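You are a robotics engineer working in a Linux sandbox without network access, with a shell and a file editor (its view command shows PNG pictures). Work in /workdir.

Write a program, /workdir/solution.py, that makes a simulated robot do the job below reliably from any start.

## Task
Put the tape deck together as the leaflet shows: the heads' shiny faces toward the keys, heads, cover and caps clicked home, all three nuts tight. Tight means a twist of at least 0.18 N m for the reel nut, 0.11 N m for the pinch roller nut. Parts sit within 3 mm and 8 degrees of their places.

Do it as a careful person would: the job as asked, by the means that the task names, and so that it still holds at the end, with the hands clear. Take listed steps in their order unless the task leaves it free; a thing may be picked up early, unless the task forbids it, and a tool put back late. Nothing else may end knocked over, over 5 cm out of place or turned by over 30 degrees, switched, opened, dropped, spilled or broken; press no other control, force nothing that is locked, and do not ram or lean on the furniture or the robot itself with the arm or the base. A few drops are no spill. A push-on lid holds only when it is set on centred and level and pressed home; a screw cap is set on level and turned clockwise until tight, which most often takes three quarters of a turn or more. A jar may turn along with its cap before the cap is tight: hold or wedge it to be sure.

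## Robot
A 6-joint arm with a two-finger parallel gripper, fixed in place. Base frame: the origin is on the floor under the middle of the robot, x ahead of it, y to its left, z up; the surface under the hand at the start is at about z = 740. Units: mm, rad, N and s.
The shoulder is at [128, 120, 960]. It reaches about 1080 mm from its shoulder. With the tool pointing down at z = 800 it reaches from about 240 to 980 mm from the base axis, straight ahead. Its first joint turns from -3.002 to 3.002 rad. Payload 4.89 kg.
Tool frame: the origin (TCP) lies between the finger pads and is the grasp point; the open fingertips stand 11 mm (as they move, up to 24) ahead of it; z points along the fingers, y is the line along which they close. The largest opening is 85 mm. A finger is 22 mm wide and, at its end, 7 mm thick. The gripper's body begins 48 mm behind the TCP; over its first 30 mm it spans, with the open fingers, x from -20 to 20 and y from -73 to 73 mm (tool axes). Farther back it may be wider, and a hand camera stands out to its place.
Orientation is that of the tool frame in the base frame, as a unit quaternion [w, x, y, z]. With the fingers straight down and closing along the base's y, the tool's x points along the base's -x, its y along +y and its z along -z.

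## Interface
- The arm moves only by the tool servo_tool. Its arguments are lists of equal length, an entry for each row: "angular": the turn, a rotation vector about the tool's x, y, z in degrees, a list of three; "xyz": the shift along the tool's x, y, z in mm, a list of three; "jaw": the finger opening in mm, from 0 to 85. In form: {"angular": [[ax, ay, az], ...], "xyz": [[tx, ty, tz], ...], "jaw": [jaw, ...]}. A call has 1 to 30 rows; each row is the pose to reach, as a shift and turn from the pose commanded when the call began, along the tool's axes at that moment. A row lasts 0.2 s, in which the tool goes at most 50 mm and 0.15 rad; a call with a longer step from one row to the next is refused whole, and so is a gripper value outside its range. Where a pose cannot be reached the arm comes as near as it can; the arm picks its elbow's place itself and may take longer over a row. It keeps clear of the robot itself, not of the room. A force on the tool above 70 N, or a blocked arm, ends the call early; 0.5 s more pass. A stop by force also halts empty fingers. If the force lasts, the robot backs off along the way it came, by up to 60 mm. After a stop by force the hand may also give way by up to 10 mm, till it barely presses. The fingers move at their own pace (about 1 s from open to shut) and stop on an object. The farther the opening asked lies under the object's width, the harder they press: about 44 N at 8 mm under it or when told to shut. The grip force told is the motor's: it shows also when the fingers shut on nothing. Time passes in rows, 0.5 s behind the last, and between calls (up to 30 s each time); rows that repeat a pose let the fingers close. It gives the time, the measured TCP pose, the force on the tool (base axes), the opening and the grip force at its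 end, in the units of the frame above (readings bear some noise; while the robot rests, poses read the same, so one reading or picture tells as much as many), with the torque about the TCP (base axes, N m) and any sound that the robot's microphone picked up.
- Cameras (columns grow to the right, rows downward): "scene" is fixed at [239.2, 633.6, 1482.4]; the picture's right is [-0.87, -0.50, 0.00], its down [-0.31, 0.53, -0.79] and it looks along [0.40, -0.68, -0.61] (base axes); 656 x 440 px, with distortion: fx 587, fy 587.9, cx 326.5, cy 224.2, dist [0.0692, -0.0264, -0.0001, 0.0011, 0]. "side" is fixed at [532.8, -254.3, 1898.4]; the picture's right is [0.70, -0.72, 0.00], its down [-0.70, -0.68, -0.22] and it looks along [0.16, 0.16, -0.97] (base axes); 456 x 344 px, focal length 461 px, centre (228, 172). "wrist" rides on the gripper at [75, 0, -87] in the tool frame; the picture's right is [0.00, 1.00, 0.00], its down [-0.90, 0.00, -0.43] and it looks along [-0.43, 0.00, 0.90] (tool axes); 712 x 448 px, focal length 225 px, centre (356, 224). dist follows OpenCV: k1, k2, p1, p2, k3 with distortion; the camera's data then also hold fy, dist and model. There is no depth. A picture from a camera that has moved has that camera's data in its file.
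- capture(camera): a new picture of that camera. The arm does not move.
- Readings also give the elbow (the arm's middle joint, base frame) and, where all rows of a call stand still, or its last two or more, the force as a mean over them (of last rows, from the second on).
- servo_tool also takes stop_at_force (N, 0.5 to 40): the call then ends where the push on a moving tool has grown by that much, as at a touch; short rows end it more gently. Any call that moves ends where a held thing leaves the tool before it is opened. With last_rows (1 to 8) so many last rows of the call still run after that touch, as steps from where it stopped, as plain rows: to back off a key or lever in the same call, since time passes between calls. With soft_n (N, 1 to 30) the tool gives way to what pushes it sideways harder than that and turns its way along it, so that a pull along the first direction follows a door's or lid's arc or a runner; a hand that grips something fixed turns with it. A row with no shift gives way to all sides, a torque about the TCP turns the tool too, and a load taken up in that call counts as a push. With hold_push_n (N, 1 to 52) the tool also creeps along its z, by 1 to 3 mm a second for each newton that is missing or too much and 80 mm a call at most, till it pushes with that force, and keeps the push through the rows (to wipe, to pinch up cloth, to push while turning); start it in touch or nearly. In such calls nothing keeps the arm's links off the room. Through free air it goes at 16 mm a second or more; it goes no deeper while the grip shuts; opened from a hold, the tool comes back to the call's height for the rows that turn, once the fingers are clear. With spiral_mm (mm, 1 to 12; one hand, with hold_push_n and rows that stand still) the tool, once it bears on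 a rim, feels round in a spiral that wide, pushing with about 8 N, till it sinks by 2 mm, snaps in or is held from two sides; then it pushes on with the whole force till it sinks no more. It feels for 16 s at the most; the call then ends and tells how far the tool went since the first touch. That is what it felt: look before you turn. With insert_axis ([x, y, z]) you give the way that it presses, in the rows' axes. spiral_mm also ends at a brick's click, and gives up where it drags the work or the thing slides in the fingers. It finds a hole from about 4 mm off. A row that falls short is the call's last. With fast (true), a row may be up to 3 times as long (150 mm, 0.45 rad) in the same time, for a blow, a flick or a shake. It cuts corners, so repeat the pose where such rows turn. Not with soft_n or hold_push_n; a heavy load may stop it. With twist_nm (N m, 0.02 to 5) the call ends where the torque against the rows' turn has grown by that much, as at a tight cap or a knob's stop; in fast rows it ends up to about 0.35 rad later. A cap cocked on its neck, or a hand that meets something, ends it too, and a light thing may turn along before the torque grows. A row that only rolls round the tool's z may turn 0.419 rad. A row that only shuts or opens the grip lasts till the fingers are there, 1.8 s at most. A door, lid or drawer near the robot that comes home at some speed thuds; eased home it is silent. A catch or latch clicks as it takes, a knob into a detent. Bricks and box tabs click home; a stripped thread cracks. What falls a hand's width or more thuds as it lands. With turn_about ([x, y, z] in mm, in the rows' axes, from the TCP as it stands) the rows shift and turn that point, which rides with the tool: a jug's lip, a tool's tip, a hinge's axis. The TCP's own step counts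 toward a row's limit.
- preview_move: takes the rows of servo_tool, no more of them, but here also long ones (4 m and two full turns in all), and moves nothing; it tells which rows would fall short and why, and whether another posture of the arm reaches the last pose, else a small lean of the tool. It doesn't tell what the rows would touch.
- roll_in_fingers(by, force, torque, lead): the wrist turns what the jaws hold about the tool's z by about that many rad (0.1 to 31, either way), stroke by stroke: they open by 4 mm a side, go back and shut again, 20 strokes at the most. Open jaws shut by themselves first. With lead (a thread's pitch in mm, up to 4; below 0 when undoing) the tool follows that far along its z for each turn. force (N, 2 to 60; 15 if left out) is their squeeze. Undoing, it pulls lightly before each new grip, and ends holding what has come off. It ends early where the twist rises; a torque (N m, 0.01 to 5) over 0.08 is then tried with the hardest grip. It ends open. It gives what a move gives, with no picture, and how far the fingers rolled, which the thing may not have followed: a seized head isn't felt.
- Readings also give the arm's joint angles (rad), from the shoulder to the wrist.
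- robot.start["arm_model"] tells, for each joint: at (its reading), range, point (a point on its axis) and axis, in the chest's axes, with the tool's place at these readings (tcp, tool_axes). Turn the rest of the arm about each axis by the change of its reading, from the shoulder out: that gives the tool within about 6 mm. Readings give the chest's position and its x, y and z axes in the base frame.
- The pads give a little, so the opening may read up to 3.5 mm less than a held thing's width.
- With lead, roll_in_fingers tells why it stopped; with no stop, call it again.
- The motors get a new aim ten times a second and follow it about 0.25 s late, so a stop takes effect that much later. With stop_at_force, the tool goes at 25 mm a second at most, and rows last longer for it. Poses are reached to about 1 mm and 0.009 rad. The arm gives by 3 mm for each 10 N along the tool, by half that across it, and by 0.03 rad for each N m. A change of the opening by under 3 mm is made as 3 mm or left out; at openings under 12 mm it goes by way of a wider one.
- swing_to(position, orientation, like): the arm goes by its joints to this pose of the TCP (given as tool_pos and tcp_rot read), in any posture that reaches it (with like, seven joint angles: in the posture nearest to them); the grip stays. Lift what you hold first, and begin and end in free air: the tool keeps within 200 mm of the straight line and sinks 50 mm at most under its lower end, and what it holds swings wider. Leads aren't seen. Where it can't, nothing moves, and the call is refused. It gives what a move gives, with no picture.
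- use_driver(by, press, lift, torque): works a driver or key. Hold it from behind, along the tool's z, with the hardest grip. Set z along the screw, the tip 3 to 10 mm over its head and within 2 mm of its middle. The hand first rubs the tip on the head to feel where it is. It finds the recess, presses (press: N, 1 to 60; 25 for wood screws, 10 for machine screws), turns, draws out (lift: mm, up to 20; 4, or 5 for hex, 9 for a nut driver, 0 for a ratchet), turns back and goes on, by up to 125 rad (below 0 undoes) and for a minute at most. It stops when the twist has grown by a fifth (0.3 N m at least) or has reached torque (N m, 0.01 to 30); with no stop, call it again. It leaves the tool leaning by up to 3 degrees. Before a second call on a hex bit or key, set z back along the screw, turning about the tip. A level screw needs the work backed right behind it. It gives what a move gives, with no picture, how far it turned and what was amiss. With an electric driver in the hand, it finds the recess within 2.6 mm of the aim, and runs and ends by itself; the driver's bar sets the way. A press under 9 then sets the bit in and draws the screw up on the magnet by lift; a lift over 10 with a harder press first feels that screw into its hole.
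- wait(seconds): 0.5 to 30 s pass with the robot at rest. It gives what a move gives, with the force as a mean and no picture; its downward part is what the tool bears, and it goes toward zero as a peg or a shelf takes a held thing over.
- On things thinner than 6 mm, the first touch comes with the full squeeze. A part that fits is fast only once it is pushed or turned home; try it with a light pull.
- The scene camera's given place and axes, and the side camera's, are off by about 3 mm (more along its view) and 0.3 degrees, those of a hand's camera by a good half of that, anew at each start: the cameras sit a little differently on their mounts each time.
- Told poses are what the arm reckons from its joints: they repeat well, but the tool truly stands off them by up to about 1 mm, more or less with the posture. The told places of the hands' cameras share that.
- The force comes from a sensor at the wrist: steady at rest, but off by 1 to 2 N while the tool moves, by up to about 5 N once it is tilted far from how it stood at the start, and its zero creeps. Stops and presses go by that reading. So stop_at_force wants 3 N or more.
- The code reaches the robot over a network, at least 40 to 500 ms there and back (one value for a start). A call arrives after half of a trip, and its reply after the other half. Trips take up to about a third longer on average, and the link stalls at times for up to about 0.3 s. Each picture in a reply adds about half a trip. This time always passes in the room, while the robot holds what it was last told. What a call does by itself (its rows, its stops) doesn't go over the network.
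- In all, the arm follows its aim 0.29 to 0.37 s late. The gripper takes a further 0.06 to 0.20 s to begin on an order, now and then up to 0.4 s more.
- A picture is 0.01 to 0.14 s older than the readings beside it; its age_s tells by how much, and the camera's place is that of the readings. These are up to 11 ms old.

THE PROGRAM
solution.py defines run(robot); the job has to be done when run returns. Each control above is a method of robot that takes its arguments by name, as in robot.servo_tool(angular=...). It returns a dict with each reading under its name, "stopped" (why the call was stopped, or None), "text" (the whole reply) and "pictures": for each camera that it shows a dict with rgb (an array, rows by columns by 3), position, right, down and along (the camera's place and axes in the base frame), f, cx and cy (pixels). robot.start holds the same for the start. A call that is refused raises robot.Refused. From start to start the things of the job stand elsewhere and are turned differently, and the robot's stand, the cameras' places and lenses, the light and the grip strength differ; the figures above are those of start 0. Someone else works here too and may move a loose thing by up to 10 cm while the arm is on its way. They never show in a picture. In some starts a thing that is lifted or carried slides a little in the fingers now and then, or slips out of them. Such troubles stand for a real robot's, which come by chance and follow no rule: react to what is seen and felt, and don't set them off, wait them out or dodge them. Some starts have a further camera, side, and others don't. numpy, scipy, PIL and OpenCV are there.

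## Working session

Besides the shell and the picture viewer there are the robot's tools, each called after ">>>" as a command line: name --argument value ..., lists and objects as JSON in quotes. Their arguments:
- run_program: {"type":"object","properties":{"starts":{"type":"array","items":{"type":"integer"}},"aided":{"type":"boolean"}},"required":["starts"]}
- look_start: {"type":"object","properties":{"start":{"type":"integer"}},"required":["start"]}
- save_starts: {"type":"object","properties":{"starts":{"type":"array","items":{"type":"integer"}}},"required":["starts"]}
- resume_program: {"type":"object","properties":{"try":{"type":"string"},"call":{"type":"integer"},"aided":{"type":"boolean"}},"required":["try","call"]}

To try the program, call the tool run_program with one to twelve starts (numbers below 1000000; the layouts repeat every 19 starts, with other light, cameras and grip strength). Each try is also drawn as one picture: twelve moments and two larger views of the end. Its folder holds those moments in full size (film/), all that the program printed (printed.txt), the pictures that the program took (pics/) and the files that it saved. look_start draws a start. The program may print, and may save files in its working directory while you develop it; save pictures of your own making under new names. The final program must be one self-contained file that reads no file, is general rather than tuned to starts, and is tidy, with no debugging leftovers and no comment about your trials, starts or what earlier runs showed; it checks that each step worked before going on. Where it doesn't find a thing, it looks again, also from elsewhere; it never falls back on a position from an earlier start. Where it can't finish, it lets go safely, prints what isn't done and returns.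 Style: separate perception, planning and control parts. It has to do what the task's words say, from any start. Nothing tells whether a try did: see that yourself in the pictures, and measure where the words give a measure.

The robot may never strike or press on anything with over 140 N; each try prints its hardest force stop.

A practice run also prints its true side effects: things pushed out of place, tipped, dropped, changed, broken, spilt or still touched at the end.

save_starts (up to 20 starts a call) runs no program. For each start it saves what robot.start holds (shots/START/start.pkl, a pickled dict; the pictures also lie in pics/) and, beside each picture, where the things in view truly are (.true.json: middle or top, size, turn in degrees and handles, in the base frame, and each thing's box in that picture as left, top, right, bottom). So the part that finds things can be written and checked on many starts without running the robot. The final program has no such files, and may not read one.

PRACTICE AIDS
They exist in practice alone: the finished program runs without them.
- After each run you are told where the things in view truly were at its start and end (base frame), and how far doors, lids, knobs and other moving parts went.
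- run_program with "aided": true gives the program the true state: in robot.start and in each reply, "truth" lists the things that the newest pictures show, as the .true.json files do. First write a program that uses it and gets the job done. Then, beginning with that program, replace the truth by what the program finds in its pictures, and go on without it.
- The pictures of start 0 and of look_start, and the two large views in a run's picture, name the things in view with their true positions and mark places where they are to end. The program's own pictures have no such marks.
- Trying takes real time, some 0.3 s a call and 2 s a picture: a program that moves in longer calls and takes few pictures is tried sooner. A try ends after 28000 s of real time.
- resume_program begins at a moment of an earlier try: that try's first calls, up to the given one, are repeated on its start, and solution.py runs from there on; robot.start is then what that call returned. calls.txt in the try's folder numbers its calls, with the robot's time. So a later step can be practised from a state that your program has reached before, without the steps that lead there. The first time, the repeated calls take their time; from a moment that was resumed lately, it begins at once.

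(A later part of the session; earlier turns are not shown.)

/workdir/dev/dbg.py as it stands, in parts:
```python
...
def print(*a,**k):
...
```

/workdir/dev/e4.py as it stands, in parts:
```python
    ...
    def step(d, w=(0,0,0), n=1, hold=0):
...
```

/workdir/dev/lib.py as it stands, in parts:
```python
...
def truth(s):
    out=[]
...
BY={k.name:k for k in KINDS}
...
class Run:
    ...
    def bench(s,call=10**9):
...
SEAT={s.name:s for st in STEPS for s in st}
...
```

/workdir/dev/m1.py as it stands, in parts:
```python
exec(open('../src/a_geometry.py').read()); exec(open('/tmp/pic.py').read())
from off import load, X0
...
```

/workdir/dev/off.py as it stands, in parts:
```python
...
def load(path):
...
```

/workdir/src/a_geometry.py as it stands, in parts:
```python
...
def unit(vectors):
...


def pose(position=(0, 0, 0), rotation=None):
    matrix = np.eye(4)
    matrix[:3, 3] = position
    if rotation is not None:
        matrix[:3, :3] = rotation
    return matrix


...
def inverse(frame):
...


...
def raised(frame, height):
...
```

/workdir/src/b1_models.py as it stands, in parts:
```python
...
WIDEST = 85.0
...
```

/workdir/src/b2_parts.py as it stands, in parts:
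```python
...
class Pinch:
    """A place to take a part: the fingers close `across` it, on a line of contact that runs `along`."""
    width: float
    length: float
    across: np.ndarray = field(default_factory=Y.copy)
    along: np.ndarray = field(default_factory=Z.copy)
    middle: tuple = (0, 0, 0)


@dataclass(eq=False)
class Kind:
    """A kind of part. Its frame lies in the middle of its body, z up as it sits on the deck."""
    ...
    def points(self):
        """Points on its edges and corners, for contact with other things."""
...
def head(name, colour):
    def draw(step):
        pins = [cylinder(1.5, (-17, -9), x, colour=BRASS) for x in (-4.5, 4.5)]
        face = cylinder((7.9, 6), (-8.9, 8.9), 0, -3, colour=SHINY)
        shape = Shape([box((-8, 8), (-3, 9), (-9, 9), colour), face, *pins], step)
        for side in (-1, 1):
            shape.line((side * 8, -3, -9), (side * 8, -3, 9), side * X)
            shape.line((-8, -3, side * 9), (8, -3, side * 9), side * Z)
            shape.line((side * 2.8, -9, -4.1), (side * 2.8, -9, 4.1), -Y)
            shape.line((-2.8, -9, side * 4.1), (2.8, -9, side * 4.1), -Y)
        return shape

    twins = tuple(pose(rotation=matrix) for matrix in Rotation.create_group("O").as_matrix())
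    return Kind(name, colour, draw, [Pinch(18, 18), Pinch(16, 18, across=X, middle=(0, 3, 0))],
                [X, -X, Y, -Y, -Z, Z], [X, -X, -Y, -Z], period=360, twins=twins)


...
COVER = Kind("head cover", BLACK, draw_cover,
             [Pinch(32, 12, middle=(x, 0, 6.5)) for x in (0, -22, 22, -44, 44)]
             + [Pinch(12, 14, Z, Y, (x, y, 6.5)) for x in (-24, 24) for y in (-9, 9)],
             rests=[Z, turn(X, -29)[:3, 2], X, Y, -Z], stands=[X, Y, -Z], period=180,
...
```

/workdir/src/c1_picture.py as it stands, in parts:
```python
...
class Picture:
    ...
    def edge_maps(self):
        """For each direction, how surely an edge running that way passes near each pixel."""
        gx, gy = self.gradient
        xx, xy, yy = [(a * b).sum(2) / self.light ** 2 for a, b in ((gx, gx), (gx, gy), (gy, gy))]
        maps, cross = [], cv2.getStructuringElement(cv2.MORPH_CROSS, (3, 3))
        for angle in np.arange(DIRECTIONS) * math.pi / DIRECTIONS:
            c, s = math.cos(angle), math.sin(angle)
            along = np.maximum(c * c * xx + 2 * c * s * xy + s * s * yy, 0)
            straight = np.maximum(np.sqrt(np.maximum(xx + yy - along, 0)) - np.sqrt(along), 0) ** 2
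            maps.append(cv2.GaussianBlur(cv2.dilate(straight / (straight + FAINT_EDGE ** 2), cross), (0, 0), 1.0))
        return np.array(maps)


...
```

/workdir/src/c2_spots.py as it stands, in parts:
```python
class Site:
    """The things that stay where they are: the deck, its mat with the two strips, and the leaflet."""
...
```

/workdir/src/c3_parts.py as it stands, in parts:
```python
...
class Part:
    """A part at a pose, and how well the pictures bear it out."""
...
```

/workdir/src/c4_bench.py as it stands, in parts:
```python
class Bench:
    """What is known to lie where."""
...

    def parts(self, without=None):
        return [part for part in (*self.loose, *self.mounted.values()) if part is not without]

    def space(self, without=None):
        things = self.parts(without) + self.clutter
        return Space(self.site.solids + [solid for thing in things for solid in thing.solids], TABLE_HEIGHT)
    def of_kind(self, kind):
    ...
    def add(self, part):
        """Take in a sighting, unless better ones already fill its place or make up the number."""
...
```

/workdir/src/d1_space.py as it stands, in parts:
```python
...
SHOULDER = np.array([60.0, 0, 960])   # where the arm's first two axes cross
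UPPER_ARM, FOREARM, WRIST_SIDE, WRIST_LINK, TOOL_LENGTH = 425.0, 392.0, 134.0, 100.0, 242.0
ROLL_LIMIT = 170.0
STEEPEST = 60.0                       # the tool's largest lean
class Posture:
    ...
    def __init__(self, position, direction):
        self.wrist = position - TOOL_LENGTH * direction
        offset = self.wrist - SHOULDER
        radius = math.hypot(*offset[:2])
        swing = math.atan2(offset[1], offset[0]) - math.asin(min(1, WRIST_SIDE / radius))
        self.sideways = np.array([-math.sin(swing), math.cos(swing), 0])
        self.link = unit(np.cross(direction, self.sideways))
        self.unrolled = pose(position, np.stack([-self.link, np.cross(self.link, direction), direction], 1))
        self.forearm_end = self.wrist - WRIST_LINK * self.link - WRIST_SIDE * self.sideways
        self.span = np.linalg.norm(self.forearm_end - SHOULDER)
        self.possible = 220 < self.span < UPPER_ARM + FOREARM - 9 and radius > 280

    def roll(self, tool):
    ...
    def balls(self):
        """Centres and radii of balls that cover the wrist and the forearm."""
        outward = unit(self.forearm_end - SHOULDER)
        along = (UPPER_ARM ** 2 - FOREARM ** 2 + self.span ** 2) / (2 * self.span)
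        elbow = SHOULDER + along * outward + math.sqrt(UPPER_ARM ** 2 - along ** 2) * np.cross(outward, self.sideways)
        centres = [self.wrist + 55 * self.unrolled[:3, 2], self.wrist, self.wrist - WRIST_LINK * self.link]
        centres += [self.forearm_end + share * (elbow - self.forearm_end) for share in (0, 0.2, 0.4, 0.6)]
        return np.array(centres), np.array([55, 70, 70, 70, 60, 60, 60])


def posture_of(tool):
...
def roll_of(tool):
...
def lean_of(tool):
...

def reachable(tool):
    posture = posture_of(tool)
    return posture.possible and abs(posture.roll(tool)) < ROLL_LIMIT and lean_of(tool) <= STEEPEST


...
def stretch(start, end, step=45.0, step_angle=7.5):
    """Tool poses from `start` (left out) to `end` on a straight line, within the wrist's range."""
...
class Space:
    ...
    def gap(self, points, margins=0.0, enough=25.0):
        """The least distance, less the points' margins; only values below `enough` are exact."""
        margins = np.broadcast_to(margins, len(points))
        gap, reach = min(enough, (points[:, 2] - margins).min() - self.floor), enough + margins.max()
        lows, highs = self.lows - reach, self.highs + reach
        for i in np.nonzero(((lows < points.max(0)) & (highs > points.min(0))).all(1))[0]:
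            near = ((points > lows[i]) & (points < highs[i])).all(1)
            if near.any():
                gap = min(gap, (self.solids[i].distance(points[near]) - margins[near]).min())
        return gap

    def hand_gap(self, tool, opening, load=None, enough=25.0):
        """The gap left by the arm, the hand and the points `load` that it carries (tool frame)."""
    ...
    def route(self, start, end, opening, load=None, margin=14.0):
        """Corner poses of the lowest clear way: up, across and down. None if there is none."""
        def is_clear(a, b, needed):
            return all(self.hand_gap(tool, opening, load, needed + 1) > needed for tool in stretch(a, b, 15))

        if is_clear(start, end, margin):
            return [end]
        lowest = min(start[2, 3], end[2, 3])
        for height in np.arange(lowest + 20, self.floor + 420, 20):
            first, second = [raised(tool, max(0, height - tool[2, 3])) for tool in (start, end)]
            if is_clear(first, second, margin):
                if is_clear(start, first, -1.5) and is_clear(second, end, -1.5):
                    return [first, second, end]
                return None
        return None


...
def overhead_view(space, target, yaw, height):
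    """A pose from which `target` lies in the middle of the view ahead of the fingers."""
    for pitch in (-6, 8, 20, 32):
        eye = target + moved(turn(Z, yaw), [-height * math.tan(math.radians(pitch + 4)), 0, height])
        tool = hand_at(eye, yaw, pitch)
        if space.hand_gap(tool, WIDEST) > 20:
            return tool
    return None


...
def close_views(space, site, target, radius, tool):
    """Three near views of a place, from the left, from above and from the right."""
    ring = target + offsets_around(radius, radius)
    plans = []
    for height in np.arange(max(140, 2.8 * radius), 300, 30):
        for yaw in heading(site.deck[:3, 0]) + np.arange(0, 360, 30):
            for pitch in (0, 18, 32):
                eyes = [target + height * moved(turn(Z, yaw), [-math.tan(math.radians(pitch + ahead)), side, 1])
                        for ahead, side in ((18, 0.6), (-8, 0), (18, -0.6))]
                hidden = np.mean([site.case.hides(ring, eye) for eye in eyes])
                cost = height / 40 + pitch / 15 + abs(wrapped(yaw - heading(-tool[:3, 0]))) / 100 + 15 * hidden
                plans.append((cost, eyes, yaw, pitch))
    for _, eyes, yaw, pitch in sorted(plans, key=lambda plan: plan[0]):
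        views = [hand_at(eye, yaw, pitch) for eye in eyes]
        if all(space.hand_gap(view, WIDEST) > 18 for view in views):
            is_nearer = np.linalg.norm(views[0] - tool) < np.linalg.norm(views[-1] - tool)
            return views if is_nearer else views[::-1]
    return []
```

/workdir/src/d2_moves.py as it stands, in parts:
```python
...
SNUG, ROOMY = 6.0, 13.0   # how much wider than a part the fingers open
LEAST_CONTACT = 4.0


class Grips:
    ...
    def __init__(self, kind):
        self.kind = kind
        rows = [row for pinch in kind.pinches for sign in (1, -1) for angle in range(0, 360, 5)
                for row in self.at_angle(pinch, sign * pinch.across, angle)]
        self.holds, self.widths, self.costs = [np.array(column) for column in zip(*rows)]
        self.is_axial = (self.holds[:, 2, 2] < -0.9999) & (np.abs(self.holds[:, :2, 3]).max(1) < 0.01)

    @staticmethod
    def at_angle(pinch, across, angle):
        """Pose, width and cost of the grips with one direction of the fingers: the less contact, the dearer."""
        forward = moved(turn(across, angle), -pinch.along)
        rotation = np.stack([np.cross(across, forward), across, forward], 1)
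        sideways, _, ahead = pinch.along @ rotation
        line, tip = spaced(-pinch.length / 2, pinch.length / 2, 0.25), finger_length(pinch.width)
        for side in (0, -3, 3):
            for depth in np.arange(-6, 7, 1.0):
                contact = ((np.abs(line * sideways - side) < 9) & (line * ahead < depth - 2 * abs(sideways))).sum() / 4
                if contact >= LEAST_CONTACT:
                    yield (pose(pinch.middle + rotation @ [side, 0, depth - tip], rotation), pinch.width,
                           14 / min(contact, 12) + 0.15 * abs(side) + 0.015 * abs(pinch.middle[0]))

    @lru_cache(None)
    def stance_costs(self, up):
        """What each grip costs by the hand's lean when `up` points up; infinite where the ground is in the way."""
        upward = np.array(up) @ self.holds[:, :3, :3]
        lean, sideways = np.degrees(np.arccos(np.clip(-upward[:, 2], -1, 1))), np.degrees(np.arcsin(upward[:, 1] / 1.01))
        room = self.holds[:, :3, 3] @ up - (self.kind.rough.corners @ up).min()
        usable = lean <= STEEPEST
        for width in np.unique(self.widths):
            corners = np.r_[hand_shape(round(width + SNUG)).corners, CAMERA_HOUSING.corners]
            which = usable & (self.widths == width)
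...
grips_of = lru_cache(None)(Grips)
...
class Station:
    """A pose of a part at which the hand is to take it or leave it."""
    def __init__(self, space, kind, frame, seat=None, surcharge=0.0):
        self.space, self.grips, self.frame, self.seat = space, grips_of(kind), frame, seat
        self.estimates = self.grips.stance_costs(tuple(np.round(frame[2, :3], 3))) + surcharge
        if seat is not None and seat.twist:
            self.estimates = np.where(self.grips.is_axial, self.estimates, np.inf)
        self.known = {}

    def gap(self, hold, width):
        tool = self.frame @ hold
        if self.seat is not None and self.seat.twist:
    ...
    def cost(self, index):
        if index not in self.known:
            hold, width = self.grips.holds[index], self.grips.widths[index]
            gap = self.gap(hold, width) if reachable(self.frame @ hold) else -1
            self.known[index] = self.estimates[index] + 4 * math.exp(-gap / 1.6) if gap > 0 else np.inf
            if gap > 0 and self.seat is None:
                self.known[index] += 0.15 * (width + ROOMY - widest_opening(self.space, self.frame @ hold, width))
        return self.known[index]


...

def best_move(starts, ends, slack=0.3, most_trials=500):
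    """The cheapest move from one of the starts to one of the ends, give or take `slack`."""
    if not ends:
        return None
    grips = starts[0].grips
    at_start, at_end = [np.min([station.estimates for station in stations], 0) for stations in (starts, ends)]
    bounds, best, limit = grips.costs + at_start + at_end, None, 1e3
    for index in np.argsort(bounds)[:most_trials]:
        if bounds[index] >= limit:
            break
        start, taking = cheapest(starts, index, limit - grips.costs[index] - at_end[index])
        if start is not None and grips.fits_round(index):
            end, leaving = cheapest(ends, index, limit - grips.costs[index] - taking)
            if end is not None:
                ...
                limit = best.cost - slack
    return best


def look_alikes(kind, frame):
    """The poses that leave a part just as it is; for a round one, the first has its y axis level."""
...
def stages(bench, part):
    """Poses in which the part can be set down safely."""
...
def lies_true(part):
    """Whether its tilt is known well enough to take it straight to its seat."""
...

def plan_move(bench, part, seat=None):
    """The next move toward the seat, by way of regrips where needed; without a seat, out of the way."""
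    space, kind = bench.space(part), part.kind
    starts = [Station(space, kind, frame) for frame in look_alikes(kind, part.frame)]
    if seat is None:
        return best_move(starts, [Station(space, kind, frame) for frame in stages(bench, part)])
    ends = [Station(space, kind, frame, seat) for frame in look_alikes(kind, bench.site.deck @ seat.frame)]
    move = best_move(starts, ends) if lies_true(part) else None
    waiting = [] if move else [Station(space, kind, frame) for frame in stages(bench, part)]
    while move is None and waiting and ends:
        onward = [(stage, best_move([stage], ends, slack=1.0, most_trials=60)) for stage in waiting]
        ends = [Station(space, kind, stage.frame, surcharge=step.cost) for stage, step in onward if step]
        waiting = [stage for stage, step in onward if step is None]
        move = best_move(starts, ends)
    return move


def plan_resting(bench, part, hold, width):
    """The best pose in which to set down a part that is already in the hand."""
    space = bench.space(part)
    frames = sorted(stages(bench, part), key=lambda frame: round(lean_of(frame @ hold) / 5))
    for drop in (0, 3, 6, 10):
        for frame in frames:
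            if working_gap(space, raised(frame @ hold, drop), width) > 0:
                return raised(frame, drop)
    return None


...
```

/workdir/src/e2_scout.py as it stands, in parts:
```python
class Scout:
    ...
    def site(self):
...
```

```bash
cd /workdir; python - <<'EOF'
import re
def sub(f,a,b,n=1):
    s=open(f).read(); assert s.count(a)>=1,(f,a); open(f,'w').write(s.replace(a,b) if n==0 else s.replace(a,b,n))
sub('src/b2_parts.py','''    return Kind(name, colour, draw, [Pinch(18, 18), Pinch(16, 18, across=X, middle=(0, 3, 0))],
                [X, -X, Y, -Y, -Z, Z], [X, -X, -Y, -Z], period=360, twins=twins)''','''    pinches = [Pinch(18, 18), Pinch(16, 18, X, Z, (0, 3, 0)), Pinch(26, 12, Z, X, (0, 0, -4), 2.0)]
    return Kind(name, colour, draw, pinches, [X, -X, Y, -Y, -Z, Z], [X, -X, -Y, -Z], period=360, twins=twins)''')
sub('src/b2_parts.py','''    middle: tuple = (0, 0, 0)
''','''    middle: tuple = (0, 0, 0)
    cost: float = 0.0
''')
sub('src/b2_parts.py','''[Pinch(32, 12, middle=(x, 0, 6.5)) for x in (0, -22, 22, -44, 44)]
             + [Pinch(12, 14, Z, Y, (x, y, 6.5)) for x in (-24, 24) for y in (-9, 9)],''','''[Pinch(32, 12, Y, Z, (x, 0, 6.5), abs(x) / 66) for x in (0, -22, 22, -44, 44)]
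             + [Pinch(12, 14, Z, Y, (x, y, 6.5), 0.4) for x in (-24, 24) for y in (-9, 9)],''')
sub('src/d2_moves.py','0.15 * abs(side) + 0.015 * abs(pinch.middle[0]))','0.15 * abs(side) + pinch.cost)')
sub('src/d1_space.py','''        self.possible = 220 < self.span < UPPER_ARM + FOREARM - 9 and radius > 280
''','''        # how far the pose is from the limits of the arm's reach; the inner one shrinks above the shoulder
        self.spare = min((self.span - 190) / 4, UPPER_ARM + FOREARM - 6 - self.span, (radius - 260) / 4)
''')
sub('src/d1_space.py','''def reachable(tool):
    posture = posture_of(tool)
    return posture.possible and abs(posture.roll(tool)) < ROLL_LIMIT and lean_of(tool) <= STEEPEST
''','''def reachable(tool, spare=0.0):
    posture = posture_of(tool)
    return posture.spare > spare and abs(posture.roll(tool)) < ROLL_LIMIT - spare / 2 and lean_of(tool) <= STEEPEST


def within_reach(tool):
    """The pose, shifted level toward the middle of the arm's range where it lies near a limit."""
    outward = unit((posture_of(tool).wrist - SHOULDER) * [1, 1, 0])
    shifted = [pose(step * outward) @ tool for size in range(0, 200, 10) for step in (size, -size)]
    return next((other for other in shifted if posture_of(other).spare > 3), tool)
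''')
sub('src/d1_space.py','''        for height in np.arange(lowest + 20, self.floor + 420, 20):
            first, second = [raised(tool, max(0, height - tool[2, 3])) for tool in (start, end)]
            if is_clear(first, second, margin):
                if is_clear(start, first, -1.5) and is_clear(second, end, -1.5):
                    return [first, second, end]
                return None
        return None''','''        leaving, arriving = [min(-1.5, self.hand_gap(tool, opening, load) - 1) for tool in (start, end)]
        for height in np.arange(lowest + 20, self.floor + 420, 20):
            first, second = [within_reach(raised(tool, max(0, height - tool[2, 3]))) for tool in (start, end)]
            if is_clear(first, second, margin) and is_clear(start, first, leaving) and is_clear(second, end, arriving):
                return [first, second, end]
        return None''')
sub('src/d1_space.py','''        def is_clear(a, b, needed):
            return all(self.hand_gap(tool, opening, load, needed + 1) > needed for tool in stretch(a, b, 15))

        if is_clear(start, end, margin):''','''        def is_clear(a, b, needed):
            return all(self.hand_gap(tool, opening, load, needed + 1) > needed for tool in stretch(a, b, 15))

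        if self.hand_gap(end, opening, load) < -1.5:
            return None
        if is_clear(start, end, margin):''')
sub('src/d1_space.py','''        leaving, arriving = [min(-1.5, self.hand_gap(tool, opening, load) - 1) for tool in (start, end)]
''','''        leaving = max(-15, min(-1.5, self.hand_gap(start, opening, load) - 1))
''')
sub('src/d1_space.py','is_clear(second, end, arriving)','is_clear(second, end, -1.5)')
sub('src/d1_space.py','''        if space.hand_gap(tool, WIDEST) > 20:''','''        if reachable(tool, 3) and space.hand_gap(tool, WIDEST) > 20:''')
sub('src/d1_space.py','''        if all(space.hand_gap(view, WIDEST) > 18 for view in views):''','''        if all(reachable(view, 3) and space.hand_gap(view, WIDEST) > 18 for view in views):''')
sub('src/d1_space.py','''        # how far the pose is from the limits of the arm's reach; the inner one shrinks above the shoulder
        self.spare = min((self.span - 190) / 4, UPPER_ARM + FOREARM - 6 - self.span, (radius - 260) / 4)
''','''        self.spare = min((self.span - 190) / 6, UPPER_ARM + FOREARM - 6 - self.span, (radius - 260) / 6)
''')
sub('src/d2_moves.py','if reachable(self.frame @ hold) else -1','if reachable(self.frame @ hold, 8) else -1')
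EOF
python - <<'EOF'
exec(open('/workdir/dev/lib.py').read())
for s in range(19):
    t=truth(s); 
    if not t: continue
    d=sorted((round(np.linalg.norm(np.array(x['centre'][:2])-SHOULDER[:2])),x['name']) for x in t if x['name'] in BY)
    print(s,d[:2],d[-2:])
EOF
```

```text
0 [(496, 'reel platter'), (505, 'guide roller')] [(889, 'supply reel'), (939, 'take-up reel')]
1 [(513, 'pinch roller'), (526, 'roller cap')] [(913, 'reel nut'), (919, 'take-up reel')]
2 [(509, 'head cover'), (595, 'pinch roller')] [(839, 'take-up reel'), (898, 'supply reel')]
3 [(457, 'pinch roller'), (526, 'playback head')] [(871, 'supply reel'), (892, 'take-up reel')]
4 [(527, 'roller cap'), (550, 'reel platter')] [(905, 'supply reel'), (919, 'take-up reel')]
5 [(411, 'reel platter'), (530, 'roller cap')] [(858, 'supply reel'), (873, 'take-up reel')]
6 [(532, 'head cover'), (542, 'roller cap')] [(902, 'take-up reel'), (923, 'supply reel')]
7 [(525, 'pinch roller'), (563, 'guide roller')] [(906, 'take-up reel'), (956, 'supply reel')]
8 [(428, 'head cover'), (462, 'record head')] [(808, 'take-up reel'), (831, 'supply reel')]
9 [(408, 'guide roller'), (414, 'pinch roller')] [(808, 'take-up reel'), (831, 'supply reel')]
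10 [(391, 'roller cap'), (411, 'capstan sleeve')] [(765, 'supply reel'), (782, 'take-up reel')]
11 [(398, 'guide roller'), (464, 'playback head')] [(794, 'supply reel'), (849, 'take-up reel')]
12 [(420, 'roller cap'), (449, 'pinch roller')] [(811, 'supply reel'), (897, 'take-up reel')]
13 [(481, 'reel nut'), (516, 'guide roller')] [(854, 'take-up reel'), (877, 'supply reel')]
14 [(465, 'roller cap'), (524, 'erase head')] [(842, 'supply reel'), (894, 'take-up reel')]
15 [(449, 'guide roller'), (499, 'roller cap')] [(858, 'supply reel'), (873, 'take-up reel')]
16 [(392, 'roller cap'), (426, 'reel nut')] [(827, 'take-up reel'), (887, 'supply reel')]
17 [(395, 'roller cap'), (409, 'guide roller')] [(811, 'supply reel'), (827, 'take-up reel')]
18 [(517, 'capstan sleeve'), (566, 'guide roller')] [(902, 'take-up reel'), (923, 'supply reel')]
```

```bash
cd /workdir; python - <<'EOF'
def sub(f,a,b,n=1):
    s=open(f).read(); assert s.count(a)>=1,(f,a); open(f,'w').write(s.replace(a,b) if n==0 else s.replace(a,b,n))
sub('src/d2_moves.py','''        self.is_axial = (self.holds[:, 2, 2] < -0.9999) & (np.abs(self.holds[:, :2, 3]).max(1) < 0.01)
''','''        self.slants = np.degrees(np.arccos(np.clip(-self.holds[:, 2, 2], -1, 1)))
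        self.is_axial = (self.slants < 1) & (np.abs(self.holds[:, :2, 3]).max(1) < 0.01)
''')
sub('src/d2_moves.py','''    @lru_cache(None)
    def fits_round(''','''    def likeness(self, frame, tools):
        """For each grip on a part at `frame`, how many of the tool poses it resembles."""
        count = np.zeros(len(self.holds))
        for tool in tools:
            hold = inverse(frame) @ tool
            count += ((np.linalg.norm(self.holds[:, :3, 3] - hold[:3, 3], axis=1) < 20)
                      & ((self.holds[:, :3, :3] * hold[:3, :3]).sum((1, 2)) > 2.7))
        return count

    @lru_cache(None)
    def fits_round(''')
sub('src/d2_moves.py','''        if seat is not None and seat.twist:
            self.estimates = np.where(self.grips.is_axial, self.estimates, np.inf)
        self.known = {}
''','''        if seat is not None and seat.twist:
            self.estimates = np.where(self.grips.is_axial, self.estimates, np.inf)
        elif seat is not None:
            self.estimates = self.estimates + np.maximum(self.grips.slants - 42, 0) ** 2 / 40
        self.known = {}
''')
sub('src/d2_moves.py','''    starts = [Station(space, kind, frame) for frame in look_alikes(kind, part.frame)]
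    if seat is None:''','''    starts = [Station(space, kind, frame, surcharge=3 * grips_of(kind).likeness(frame, bench.failed_grips))
              for frame in look_alikes(kind, part.frame)]
    if seat is None:''')
sub('src/d2_moves.py','''def plan_resting(''','''def plan_clearing(bench, part):
    """A neighbour that keeps the hand from a part, with the move that takes it away; or None."""
    others = sorted(bench.parts(part), key=lambda other: np.linalg.norm(other.position - part.position))
    near = [other for other in others if other in bench.loose
            and np.linalg.norm(other.position - part.position) < other.kind.radius + 110]
    for count, other in enumerate(near, 1):
        space = bench.space(part, *near[:count])
        starts = [Station(space, part.kind, frame) for frame in look_alikes(part.kind, part.frame)]
        if best_move(starts, starts[:1] + [Station(space, part.kind, frame) for frame in stages(bench, part)], 9):
            move = plan_move(bench, other)
            if move is not None:
                return other, move
    return None


def plan_resting(''')
sub('src/c4_bench.py','''    def parts(self, without=None):
        return [part for part in (*self.loose, *self.mounted.values()) if part is not without]

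    def space(self, without=None):
        things = self.parts(without) + self.clutter''','''    def parts(self, *without):
        return [part for part in (*self.loose, *self.mounted.values()) if part not in without]

    def space(self, *without):
        things = self.parts(*without) + self.clutter''')
sub('src/c4_bench.py','''
    def parts(''','''        self.failed_grips = []   # tool poses at which taking a part went wrong

    def parts(''')
EOF
sed -n 1,14p src/c4_bench.py; ls /tmp/parts*.pkl | wc -l; time python dev/t20.py 2>&1 | grep -v "^local\|^near"; time python dev/t14.py 1 7 9 | cut -c1-220
```

```text
class Bench:
    """What is known to lie where."""

    def __init__(self, site):
        self.site = site
        self.loose = []     # parts that are still to be mounted
        self.mounted = {}   # for each seat, the part on it
        self.clutter = []   # spots that hold something else, or have not been looked at closely
        self.failed_grips = []   # tool poses at which taking a part went wrong

    def parts(self, *without):
        return [part for part in (*self.loose, *self.mounted.values()) if part not in without]
12
014_start1 [153, 172, 191, 210, 229, 248, 267, 286, 305, 324]
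153 PLAN erase head [655.9 299.6 757. ] up[10.  0.  0.] s97 e0.40 c0.60 -> None
grips 10080 stance ok 999 feasible 104 1.6201751232147217 leans [0, 5, 10, 15, 20, 25, 30, 35, 40, 45, 50]
direct 0
5.103329779230267 0.25525641441345215
014_start6 [146, 165, 184, 203, 222, 241, 260, 279, 298, 317]
146 PLAN erase head [705.9 286.1 757. ] up[10. -0.  0.] s104 e0.44 c0.46 -> None
grips 10080 stance ok 999 feasible 92 2.2673614025115967 leans [0, 5, 10, 15, 20, 25, 30, 35, 40]
direct 0
7.7306202759814395 0.25888848304748535
014_start7 [156, 175, 194, 213, 232, 251, 270, 289, 308, 327]
156 PLAN erase head [338.5 644.2 757. ] up[10.  0.  0.] s129 e0.52 c0.58 -> None
grips 10080 stance ok 999 feasible 84 3.0572288036346436 leans [10, 15, 20, 25, 30, 35, 40]
direct 0
6.342014083057839 0.8451049327850342
014_start5 [137, 167, 187, 202, 221, 240, 259, 278, 297, 316, 335, 354, 373]
202 PLAN playback head [606.  325.3 757.4] up[10.  0. -0.] s129 e0.52 c0.67 leans -> None
grips 10080 stance ok 976 feasible 359 2.790175437927246 leans [1, 4, 6, 9, 11, 14, 16, 19, 21, 24, 26, 29, 31, 36, 41, 46, 51, 56]
direct 0
4.7915909640394885 0.7057652473449707
3065
start 1
   erase head  [0>0 w26 tip[-4. 3. -4.] g2.7,3.4 c15.2] up[1. 0. 0.] [50>40 w18 tip[ 3. 0. -1.] g1.9,2.2 c10.3] 6.6s
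   record head  [55>35 w18 tip[ 3. 0. -1.] g2.5,3.2 c9.4] 0.4s
   playback head  [55>35 w18 tip[ 3. 0. -1.] g2.7,3.2 c9.3] 0.3s
   head cover  [45>45 w32 tip[-4. 0. 2.] g5.0,6.0 c13.2] up[1. 0. 0.] [50>40 w32 tip[4. 0. 2.] g6.0,6.0 c6.6] 0.8s
start 7
   erase head  [15>15 w26 tip[-2. 1. -4.] g2.0,2.6 c16.5] up[1. 0. 0.] [50>40 w18 tip[ 3. 0. -1.] g1.9,2.2 c10.3] 8.0s
   record head  [60>30 w26 tip[ 2. 2. -4.] g0.1,0.5 c47.9] up[ 0. -1. 0.] [0>0 w16 tip[0. 5. 0.] g3.4,3.4 c28.4] up[ 0. -1. 0.] [60>30 w26 tip[-2. -3. -4.] g1.5,0.4 c25.9] up[1. 0. 0.] [50>40 w18 tip[ 3. 0. -1.] g1.9,2.2
   playback head  [50>40 w18 tip[ 2. 0. -2.] g0.5,1.4 c13.2] 0.4s
   head cover  [30>60 w32 tip[-3. 0. 5.] g2.0,6.0 c16.9] up[1. 0. 0.] [50>40 w32 tip[4. 0. 2.] g6.0,6.0 c6.6] 0.8s
start 9
   erase head  [0>0 w18 tip[-4. 0. 0.] g4.5,3.4 c12.0] up[1. 0. 0.] [50>40 w18 tip[ 3. 0. -1.] g1.9,2.2 c10.3] 4.3s
   record head  [0>0 w18 tip[-4. 0. 0.] g4.3,3.4 c12.0] up[1. 0. 0.] [50>40 w18 tip[ 3. 0. -1.] g1.9,2.2 c10.3] 7.3s
   playback head  [5>5 w26 tip[-4. -0. -4.] g3.2,2.5 c15.0] up[1. 0. 0.] [50>40 w18 tip[ 3. 0. -1.] g1.9,2.2 c10.3] 8.2s
   left roller cap  [32>5 w18 tip[ 0. 0. -2.] g2.8,2.4 c9.2] up[0. 0. 1.] [0>0 w18 tip[ 0. 0. -3.] g2.4,4.3 c3.2] 9.8s
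   left reel nut  [25>15 w28 tip[-1. 0. -2.] g5.1,2.9 c5.0] up[0. 0. 1.] [0>0 w28 tip[ 0. 0. -4.] g3.6,5.1 c1.7] 2.9s
real	0m12.982s
user	0m13.243s
sys	0m0.082s

real	3m35.332s
user	3m35.878s
sys	0m0.141s
```

```bash
cd /workdir; python -m cProfile -s cumtime dev/t14.py 1 2>&1 | grep -v "^$" | head -36 | cut -c1-150
```

```text
3065
start 1
   erase head  [0>0 w26 tip[-4. 3. -4.] g2.7,3.4 c15.2] up[1. 0. 0.] [50>40 w18 tip[ 3. 0. -1.] g1.9,2.2 c10.3] 8.3s
   record head  [55>35 w18 tip[ 3. 0. -1.] g2.5,3.2 c9.4] 0.5s
   playback head  [55>35 w18 tip[ 3. 0. -1.] g2.7,3.2 c9.3] 0.4s
   head cover  [45>45 w32 tip[-4. 0. 2.] g5.0,6.0 c13.2] up[1. 0. 0.] [50>40 w32 tip[4. 0. 2.] g6.0,6.0 c6.6] 1.0s
         36630409 function calls (36510471 primitive calls) in 58.463 seconds
   Ordered by: cumulative time
   ncalls  tottime  percall  cumtime  percall filename:lineno(function)
    407/1    0.009    0.000   58.465   58.465 {built-in method builtins.exec}
        1    0.007    0.007   58.465   58.465 t14.py:1(<module>)
       21    0.014    0.001   57.256    2.726 d2_moves.py:199(plan_move)
      287    0.019    0.000   54.424    0.190 d2_moves.py:137(best_move)
     5954    0.026    0.000   53.795    0.009 d2_moves.py:126(cheapest)
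    12944    0.097    0.000   53.746    0.004 d2_moves.py:106(cost)
    42341    0.254    0.000   41.424    0.001 d1_space.py:121(hand_gap)
     8350    0.039    0.000   40.781    0.005 d2_moves.py:96(gap)
    90388   10.434    0.000   35.354    0.000 d1_space.py:110(gap)
     8350    0.082    0.000   30.092    0.004 d2_moves.py:65(working_gap)
  1812405   22.379    0.000   22.379    0.000 {method 'reduce' of 'numpy.ufunc' objects}
589954/485448    0.158    0.000   12.374    0.000 {built-in method builtins.min}
   373623    0.159    0.000   12.005    0.000 {method 'all' of 'numpy.ndarray' objects}
   373623    0.099    0.000   11.846    0.000 _methods.py:66(_all)
     5182    0.029    0.000   11.631    0.002 d2_moves.py:76(widest_opening)
    18297    0.037    0.000   11.580    0.001 d2_moves.py:79(<genexpr>)
    95522    0.104    0.000   11.094    0.000 d1_space.py:41(posture_of)
    95522    1.309    0.000   10.990    0.000 d1_space.py:16(__init__)
   238594    2.772    0.000    9.141    0.000 numeric.py:1556(cross)
    53181    0.081    0.000    7.637    0.000 d1_space.py:53(reachable)
   715782    1.535    0.000    5.781    0.000 numeric.py:1482(moveaxis)
   275099    0.120    0.000    5.126    0.000 {method 'max' of 'numpy.ndarray' objects}
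   275099    0.069    0.000    5.006    0.000 _methods.py:41(_amax)
   315966    0.140    0.000    4.687    0.000 {method 'min' of 'numpy.ndarray' objects}
   315966    0.081    0.000    4.547    0.000 _methods.py:45(_amin)
  1432682    2.268    0.000    3.583    0.000 numeric.py:1420(normalize_axis_tuple)
    91097    1.014    0.000    3.313    0.000 a_geometry.py:104(distance)
```

```bash
cd /workdir; python - <<'EOF'
def sub(f,a,b,n=1):
    s=open(f).read(); assert s.count(a)>=1,(f,a); open(f,'w').write(s.replace(a,b) if n==0 else s.replace(a,b,n))
sub('src/d1_space.py','''        margins = np.broadcast_to(margins, len(points))
        gap, reach = min(enough, (points[:, 2] - margins).min() - self.floor), enough + margins.max()
        lows, highs = self.lows - reach, self.highs + reach
        for i in np.nonzero(((lows < points.max(0)) & (highs > points.min(0))).all(1))[0]:
            near = ((points > lows[i]) & (points < highs[i])).all(1)
            if near.any():
''','''        margins, columns = np.broadcast_to(margins, len(points)), points.T.copy()
        gap, reach = min(enough, (columns[2] - margins).min() - self.floor), enough + margins.max()
        lows, highs = self.lows - reach, self.highs + reach
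        for i in np.nonzero(((lows < columns.max(1)) & (highs > columns.min(1))).all(1))[0]:
            near = np.nonzero(((columns > lows[i, :, None]) & (columns < highs[i, :, None])).all(0))[0]
            if len(near):
''')
sub('src/d1_space.py','''        self.link = unit(np.cross(direction, self.sideways))
        self.unrolled = pose(position, np.stack([-self.link, np.cross(self.link, direction), direction], 1))''','''        self.link = unit(cross(direction, self.sideways))
        self.unrolled = pose(position, np.array([-self.link, cross(self.link, direction), direction]).T)''')
sub('src/d1_space.py','np.cross(outward, self.sideways)','cross(outward, self.sideways)')
sub('src/a_geometry.py','''def pose(''','''def cross(a, b):
    """The cross product of two single vectors."""
    return np.array([a[1] * b[2] - a[2] * b[1], a[2] * b[0] - a[0] * b[2], a[0] * b[1] - a[1] * b[0]])


def pose(''')
s=open('src/c1_picture.py').read()
s=s.replace("maps, cross = [], cv2","maps, kernel = [], cv2").replace("FAINT_EDGE ** 2), cross)","FAINT_EDGE ** 2), kernel)")
open('src/c1_picture.py','w').write(s)
s=open('src/d2_moves.py').read()
a=s.index('def plan_move('); b=s.index('def plan_clearing(')
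s=s[:a]+'''def plan_move(bench, part, seat=None):
    """The next move toward the seat, by way of regrips where they pay; without a seat, out of the way."""
    space, kind = bench.space(part), part.kind
    starts = [Station(space, kind, frame, surcharge=3 * grips_of(kind).likeness(frame, bench.failed_grips))
              for frame in look_alikes(kind, part.frame)]
    if seat is None:
        return best_move(starts, [Station(space, kind, frame) for frame in stages(bench, part)])
    ends = [Station(space, kind, frame, seat) for frame in look_alikes(kind, bench.site.deck @ seat.frame)]
    best = best_move(starts, ends) if lies_true(part) else None
    least = min(np.min(end.estimates + end.grips.costs) for end in ends) + (7 if kind.period == 360 else 2)
    waiting = None
    while ends and (best is None or best.cost > least + REGRIP_COST + 2):
        waiting = [Station(space, kind, frame) for frame in stages(bench, part)] if waiting is None else waiting
        onward = [(stage, best_move([stage], ends, slack=1.0, most_trials=60)) for stage in waiting]
        least = min((step.cost + REGRIP_COST for _, step in onward if step), default=np.inf)
        onward = [(stage, step if step and step.cost < least + 3 else None) for stage, step in onward]
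        ends = [Station(space, kind, stage.frame, surcharge=step.cost + REGRIP_COST) for stage, step in onward if step]
        waiting = [stage for stage, step in onward if step is None]
        best = best_move(starts, ends, limit=best.cost if best else np.inf) or best
        least += 2
    return best


'''+s[b:]
s=s.replace('''def best_move(starts, ends, slack=0.3, most_trials=500):
    """The cheapest move from one of the starts to one of the ends, give or take `slack`."""''','''def best_move(starts, ends, slack=0.3, most_trials=1500, limit=np.inf):
    """The cheapest move from one of the starts to one of the ends, give or take `slack`, below `limit`."""''')
s=s.replace("bounds, best, limit = grips.costs + at_start + at_end, None, 1e3","bounds, best, limit = grips.costs + at_start + at_end, None, min(limit, 1e3)")
s=s.replace("LEAST_CONTACT = 4.0\n","LEAST_CONTACT = 4.0\nREGRIP_COST = 3.0         # on the scale on which a plain, roomy grip costs about 2\n")
open('src/d2_moves.py','w').write(s)
EOF
(time python dev/t14.py 1 7 9 > /tmp/o1.txt) 2>&1 | grep real & (python dev/t14.py 2 4 11 13 > /tmp/o2.txt); wait; cat /tmp/o1.txt /tmp/o2.txt | sed 's/ tip\[[^]]*\]//g' | cut -c1-200
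```

```text
real	1m6.424s
3065
start 1
   erase head  [0>0 w26 g2.7,3.4 c18.2] up[1. 0. 0.] [50>40 w18 g1.9,2.2 c10.3] 2.5s
   record head  [55>35 w18 g2.5,3.2 c9.4] 0.3s
   playback head  [55>35 w18 g2.7,3.2 c9.3] 0.3s
   head cover  [45>45 w32 g5.0,6.0 c16.2] up[1. 0. 0.] [50>40 w32 g6.0,6.0 c6.6] 0.8s
   left reel nut  [19>10 w28 g4.2,3.8 c7.3] up[0. 0. 1.] [0>0 w28 g3.6,5.1 c1.7] 0.6s
   right reel nut  [5>5 w28 g3.4,3.7 c6.9] up[0. 0. 1.] [0>0 w28 g3.6,5.1 c1.7] 0.2s
start 7
   erase head  [15>15 w26 g2.0,2.6 c19.5] up[1. 0. 0.] [50>40 w18 g1.9,2.2 c10.3] 2.8s
   record head  [5>5 w26 g0.1,6.0 c22.9] up[1. 0. 0.] [50>40 w18 g1.9,2.2 c10.3] 4.9s
   playback head  [50>40 w18 g0.5,1.4 c13.2] 3.1s
   head cover  [30>60 w32 g2.0,6.0 c19.9] up[1. 0. 0.] [50>40 w32 g6.0,6.0 c6.6] 1.8s
start 9
   erase head  [0>0 w18 g4.5,3.4 c15.0] up[1. 0. 0.] [50>40 w18 g1.9,2.2 c10.3] 1.4s
   record head  [0>0 w18 g4.3,3.4 c15.0] up[1. 0. 0.] [50>40 w18 g1.9,2.2 c10.3] 2.3s
   playback head  [5>5 w26 g3.2,2.5 c18.0] up[1. 0. 0.] [50>40 w18 g1.9,2.2 c10.3] 2.4s
   left roller cap  [32>5 w18 g2.8,2.4 c12.2] up[0. 0. 1.] [0>0 w18 g2.4,4.3 c3.2] 3.3s
   left reel nut  [25>15 w28 g5.1,2.9 c8.0] up[0. 0. 1.] [0>0 w28 g3.6,5.1 c1.7] 1.0s
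3065
start 2
   erase head  [5>5 w18 g2.8,3.5 c15.8] up[1. 0. 0.] [50>40 w18 g1.9,2.2 c10.3] 2.7s
   record head  [50>40 w18 g2.7,2.2 c9.8] 0.4s
   playback head  [0>0 w18 g3.6,4.4 c15.4] up[1. 0. 0.] [50>40 w18 g1.9,2.2 c10.3] 3.3s
   head cover  [40>45 w12 g6.0,6.0 c16.0] up[1. 0. 0.] [50>40 w32 g6.0,6.0 c6.6] 0.9s
   left guide roller  [19>10 w24 g4.3,3.6 c9.0] up[0. 0. 1.] [0>0 w24 g2.5,5.7 c2.2] 1.9s
   right roller cap  [6>10 w18 g1.6,2.0 c12.6] up[0. 0. 1.] [0>0 w18 g2.4,4.3 c3.2] 3.3s
start 4
   erase head  [55>35 w18 g2.3,3.2 c9.5] 0.1s
   record head  [5>5 w18 g4.2,3.5 c15.1] up[1. 0. 0.] [50>40 w18 g1.9,2.2 c10.3] 2.5s
   playback head  [15>15 w26 g2.1,3.8 c20.1] up[1. 0. 0.] [50>40 w18 g1.9,2.2 c10.3] 4.1s
   head cover  [42>50 w32 g2.7,6.0 c19.5] up[1. 0. 0.] [50>40 w32 g6.0,6.0 c6.6] 1.6s
   pinch roller nut  [27>15 w21 g4.0,3.1 c12.4] up[0. 0. 1.] [0>0 w21 g6.0,1.6 c4.4] 8.0s
   right guide roller  [26>10 w24 g4.1,2.6 c9.6] up[0. 0. 1.] [0>0 w24 g2.5,5.7 c2.2] 1.7s
start 11
   erase head  [20>20 w18 g1.8,2.7 c18.3] up[1. 0. 0.] [50>40 w18 g1.9,2.2 c10.3] 1.9s
   record head  [50>40 w18 g1.1,4.9 c11.0] 0.1s
   playback head  [10>10 w18 g2.9,2.5 c16.0] up[1. 0. 0.] [50>40 w18 g1.9,2.2 c10.3] 2.6s
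   pinch roller nut  [0>0 w21 g3.5,1.6 c4.8] 3.4s
   left roller cap  NONE 1.1s
start 13
   record head  [50>30 w16 g2.2,3.1 c42.2] up[ 0. 0. -1.] [35>55 w18 g2.0,2.0 c23.9] up[1. 0. 0.] [50>40 w18 g1.9,2.2 c10.3] 6.2s
   erase head  [0>0 w18 g3.9,3.4 c20.6] up[1. 0. 0.] [55>35 w18 g0.1,0.5 c15.6] 6.2s
   playback head  [0>0 w26 g3.8,3.4 c17.3] up[1. 0. 0.] [50>40 w18 g1.9,2.2 c10.3] 2.5s
   head cover  [45>45 w12 g6.0,6.0 c16.5] up[1. 0. 0.] [50>40 w32 g6.0,6.0 c6.6] 0.1s
```

```bash
cd /workdir; cat > dev/t22.py <<'EOF'
exec(open('/workdir/dev/lib.py').read())
def bench(s):
    deck,mount=pickle.load(open(f'/tmp/cal_011_start{s}.pkl','rb')); b=Bench(Site(deck))
    for n,F,l in pickle.load(open(f'/tmp/parts{s}.pkl','rb')): b.add(Part(BY[n],F,leans=l))
    return b
for s,name,seat in ((13,'record head','record head'),(11,'roller cap','left roller cap')):
    b=bench(s); part=b.of_kind(BY[name])[0]; loc=inverse(b.site.deck)@part.frame; kind=part.kind
    print('local',loc[:3,3],'axes',loc[:3,:3].T.round(2).tolist(),part.leans,part.position)
    print('near',[(p.kind.name,(inverse(b.site.deck)@p.frame)[:3,3].round().tolist()) for p in b.loose if p is not part and np.linalg.norm(p.position-part.position)<120])
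    space=b.space(part)
    sts=[Station(space,kind,f) for f in look_alikes(kind,part.frame)]; g=sts[0].grips
    ends=[Station(space,kind,f,SEAT[seat]) for f in look_alikes(kind,b.site.deck@SEAT[seat].frame)]
    st=sts[0]
    idx=np.nonzero(np.isfinite(st.estimates+ends[0].estimates))[0]; print(len(idx))
    for i in idx[:400:max(1,len(idx)//14)]:
        t=st.frame@g.holds[i]; e=ends[0].frame@g.holds[i]
        print(round(lean_of(t)),round(lean_of(e)),g.widths[i],reachable(t,8),round(roll_of(t)),round(st.gap(g.holds[i],g.widths[i]),1),'|',reachable(e,8),round(roll_of(e)),round(ends[0].gap(g.holds[i],g.widths[i]),1))
    if s==11:
        sg=[Station(space,kind,f) for f in stages(b,part)]
        print([ (x.frame[2,:3].round().tolist(), (lambda m:m and round(m.cost,1))(best_move([x],ends,1.0,60))) for x in sg[::6]])
        print(best_move(sts,[x for x in sg if x.frame[2,2]>.9],most_trials=100000), best_move(sts,[x for x in sg if x.frame[2,2]<.9]))
EOF
python dev/t22.py
```

```text
local [ 375.67 -145.8     1.64] axes [[0.48, -0.81, -0.33], [-0.02, -0.39, 0.92], [-0.88, -0.43, -0.21]] True [ 589.65 -346.55  750.64]
near [('head cover', [282.0, -158.0, 8.0]), ('roller cap', [427.0, -61.0, -3.0])]
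14
51 55 16 True -157 -3.0 | False 177 -inf
51 55 16 True -157 -3.7 | False 177 -inf
55 50 16 True -157 -5.9 | False 176 -inf
55 50 16 True -157 -6.5 | False 176 -inf
60 45 16 True -156 -6.9 | False 176 -inf
60 45 16 True -156 -7.4 | False 176 -inf
60 45 16 True -156 -7.9 | False 176 -inf
55 50 16 True 23 -5.9 | True -4 -0.3
55 50 16 True 23 -6.5 | True -4 -1.0
51 55 16 True 23 -3.0 | True -3 -inf
51 55 16 True 23 -3.7 | True -3 -inf
51 55 16 True 23 -4.3 | True -3 -2.0
46 60 16 True 21 -1.5 | True -3 -2.1
46 60 16 True 21 -2.2 | True -3 -2.6
local [ 351.04 -152.66    1.41] axes [[-0.0, 0.0, 1.0], [-1.0, 0.02, -0.0], [-0.02, -1.0, 0.0]] False [ 532.92 -421.82  750.41]
near [('guide roller', [430.0, -73.0, -1.0]), ('pinch roller', [304.0, -186.0, -2.0])]
0
[([0.0, 0.0, 1.0], np.float64(3.0)), ([0.0, 0.0, 1.0], np.float64(3.0)), ([1.0, 0.0, 0.0], None), ([1.0, 0.0, 0.0], None), ([0.0, 0.0, 1.0], np.float64(3.0)), ([0.0, 0.0, 1.0], np.float64(3.0)), ([1.0, 0.0, 0.0], None), ([1.0, 0.0, 0.0], None)]
None Move(start=<__main__.Station object at 0x7fa6dde04910>, end=<__main__.Station object at 0x7fa6dde13bd0>, hold=array([[-0. , -0. , -1. , 20.2],
       [ 0. , -1. ,  0. ,  0. ],
       [-1. , -0. ,  0. ,  2. ],
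       [ 0. ,  0. ,  0. ,  1. ]]), width=np.int64(18), cost=np.float64(2.9120466767811397))
```

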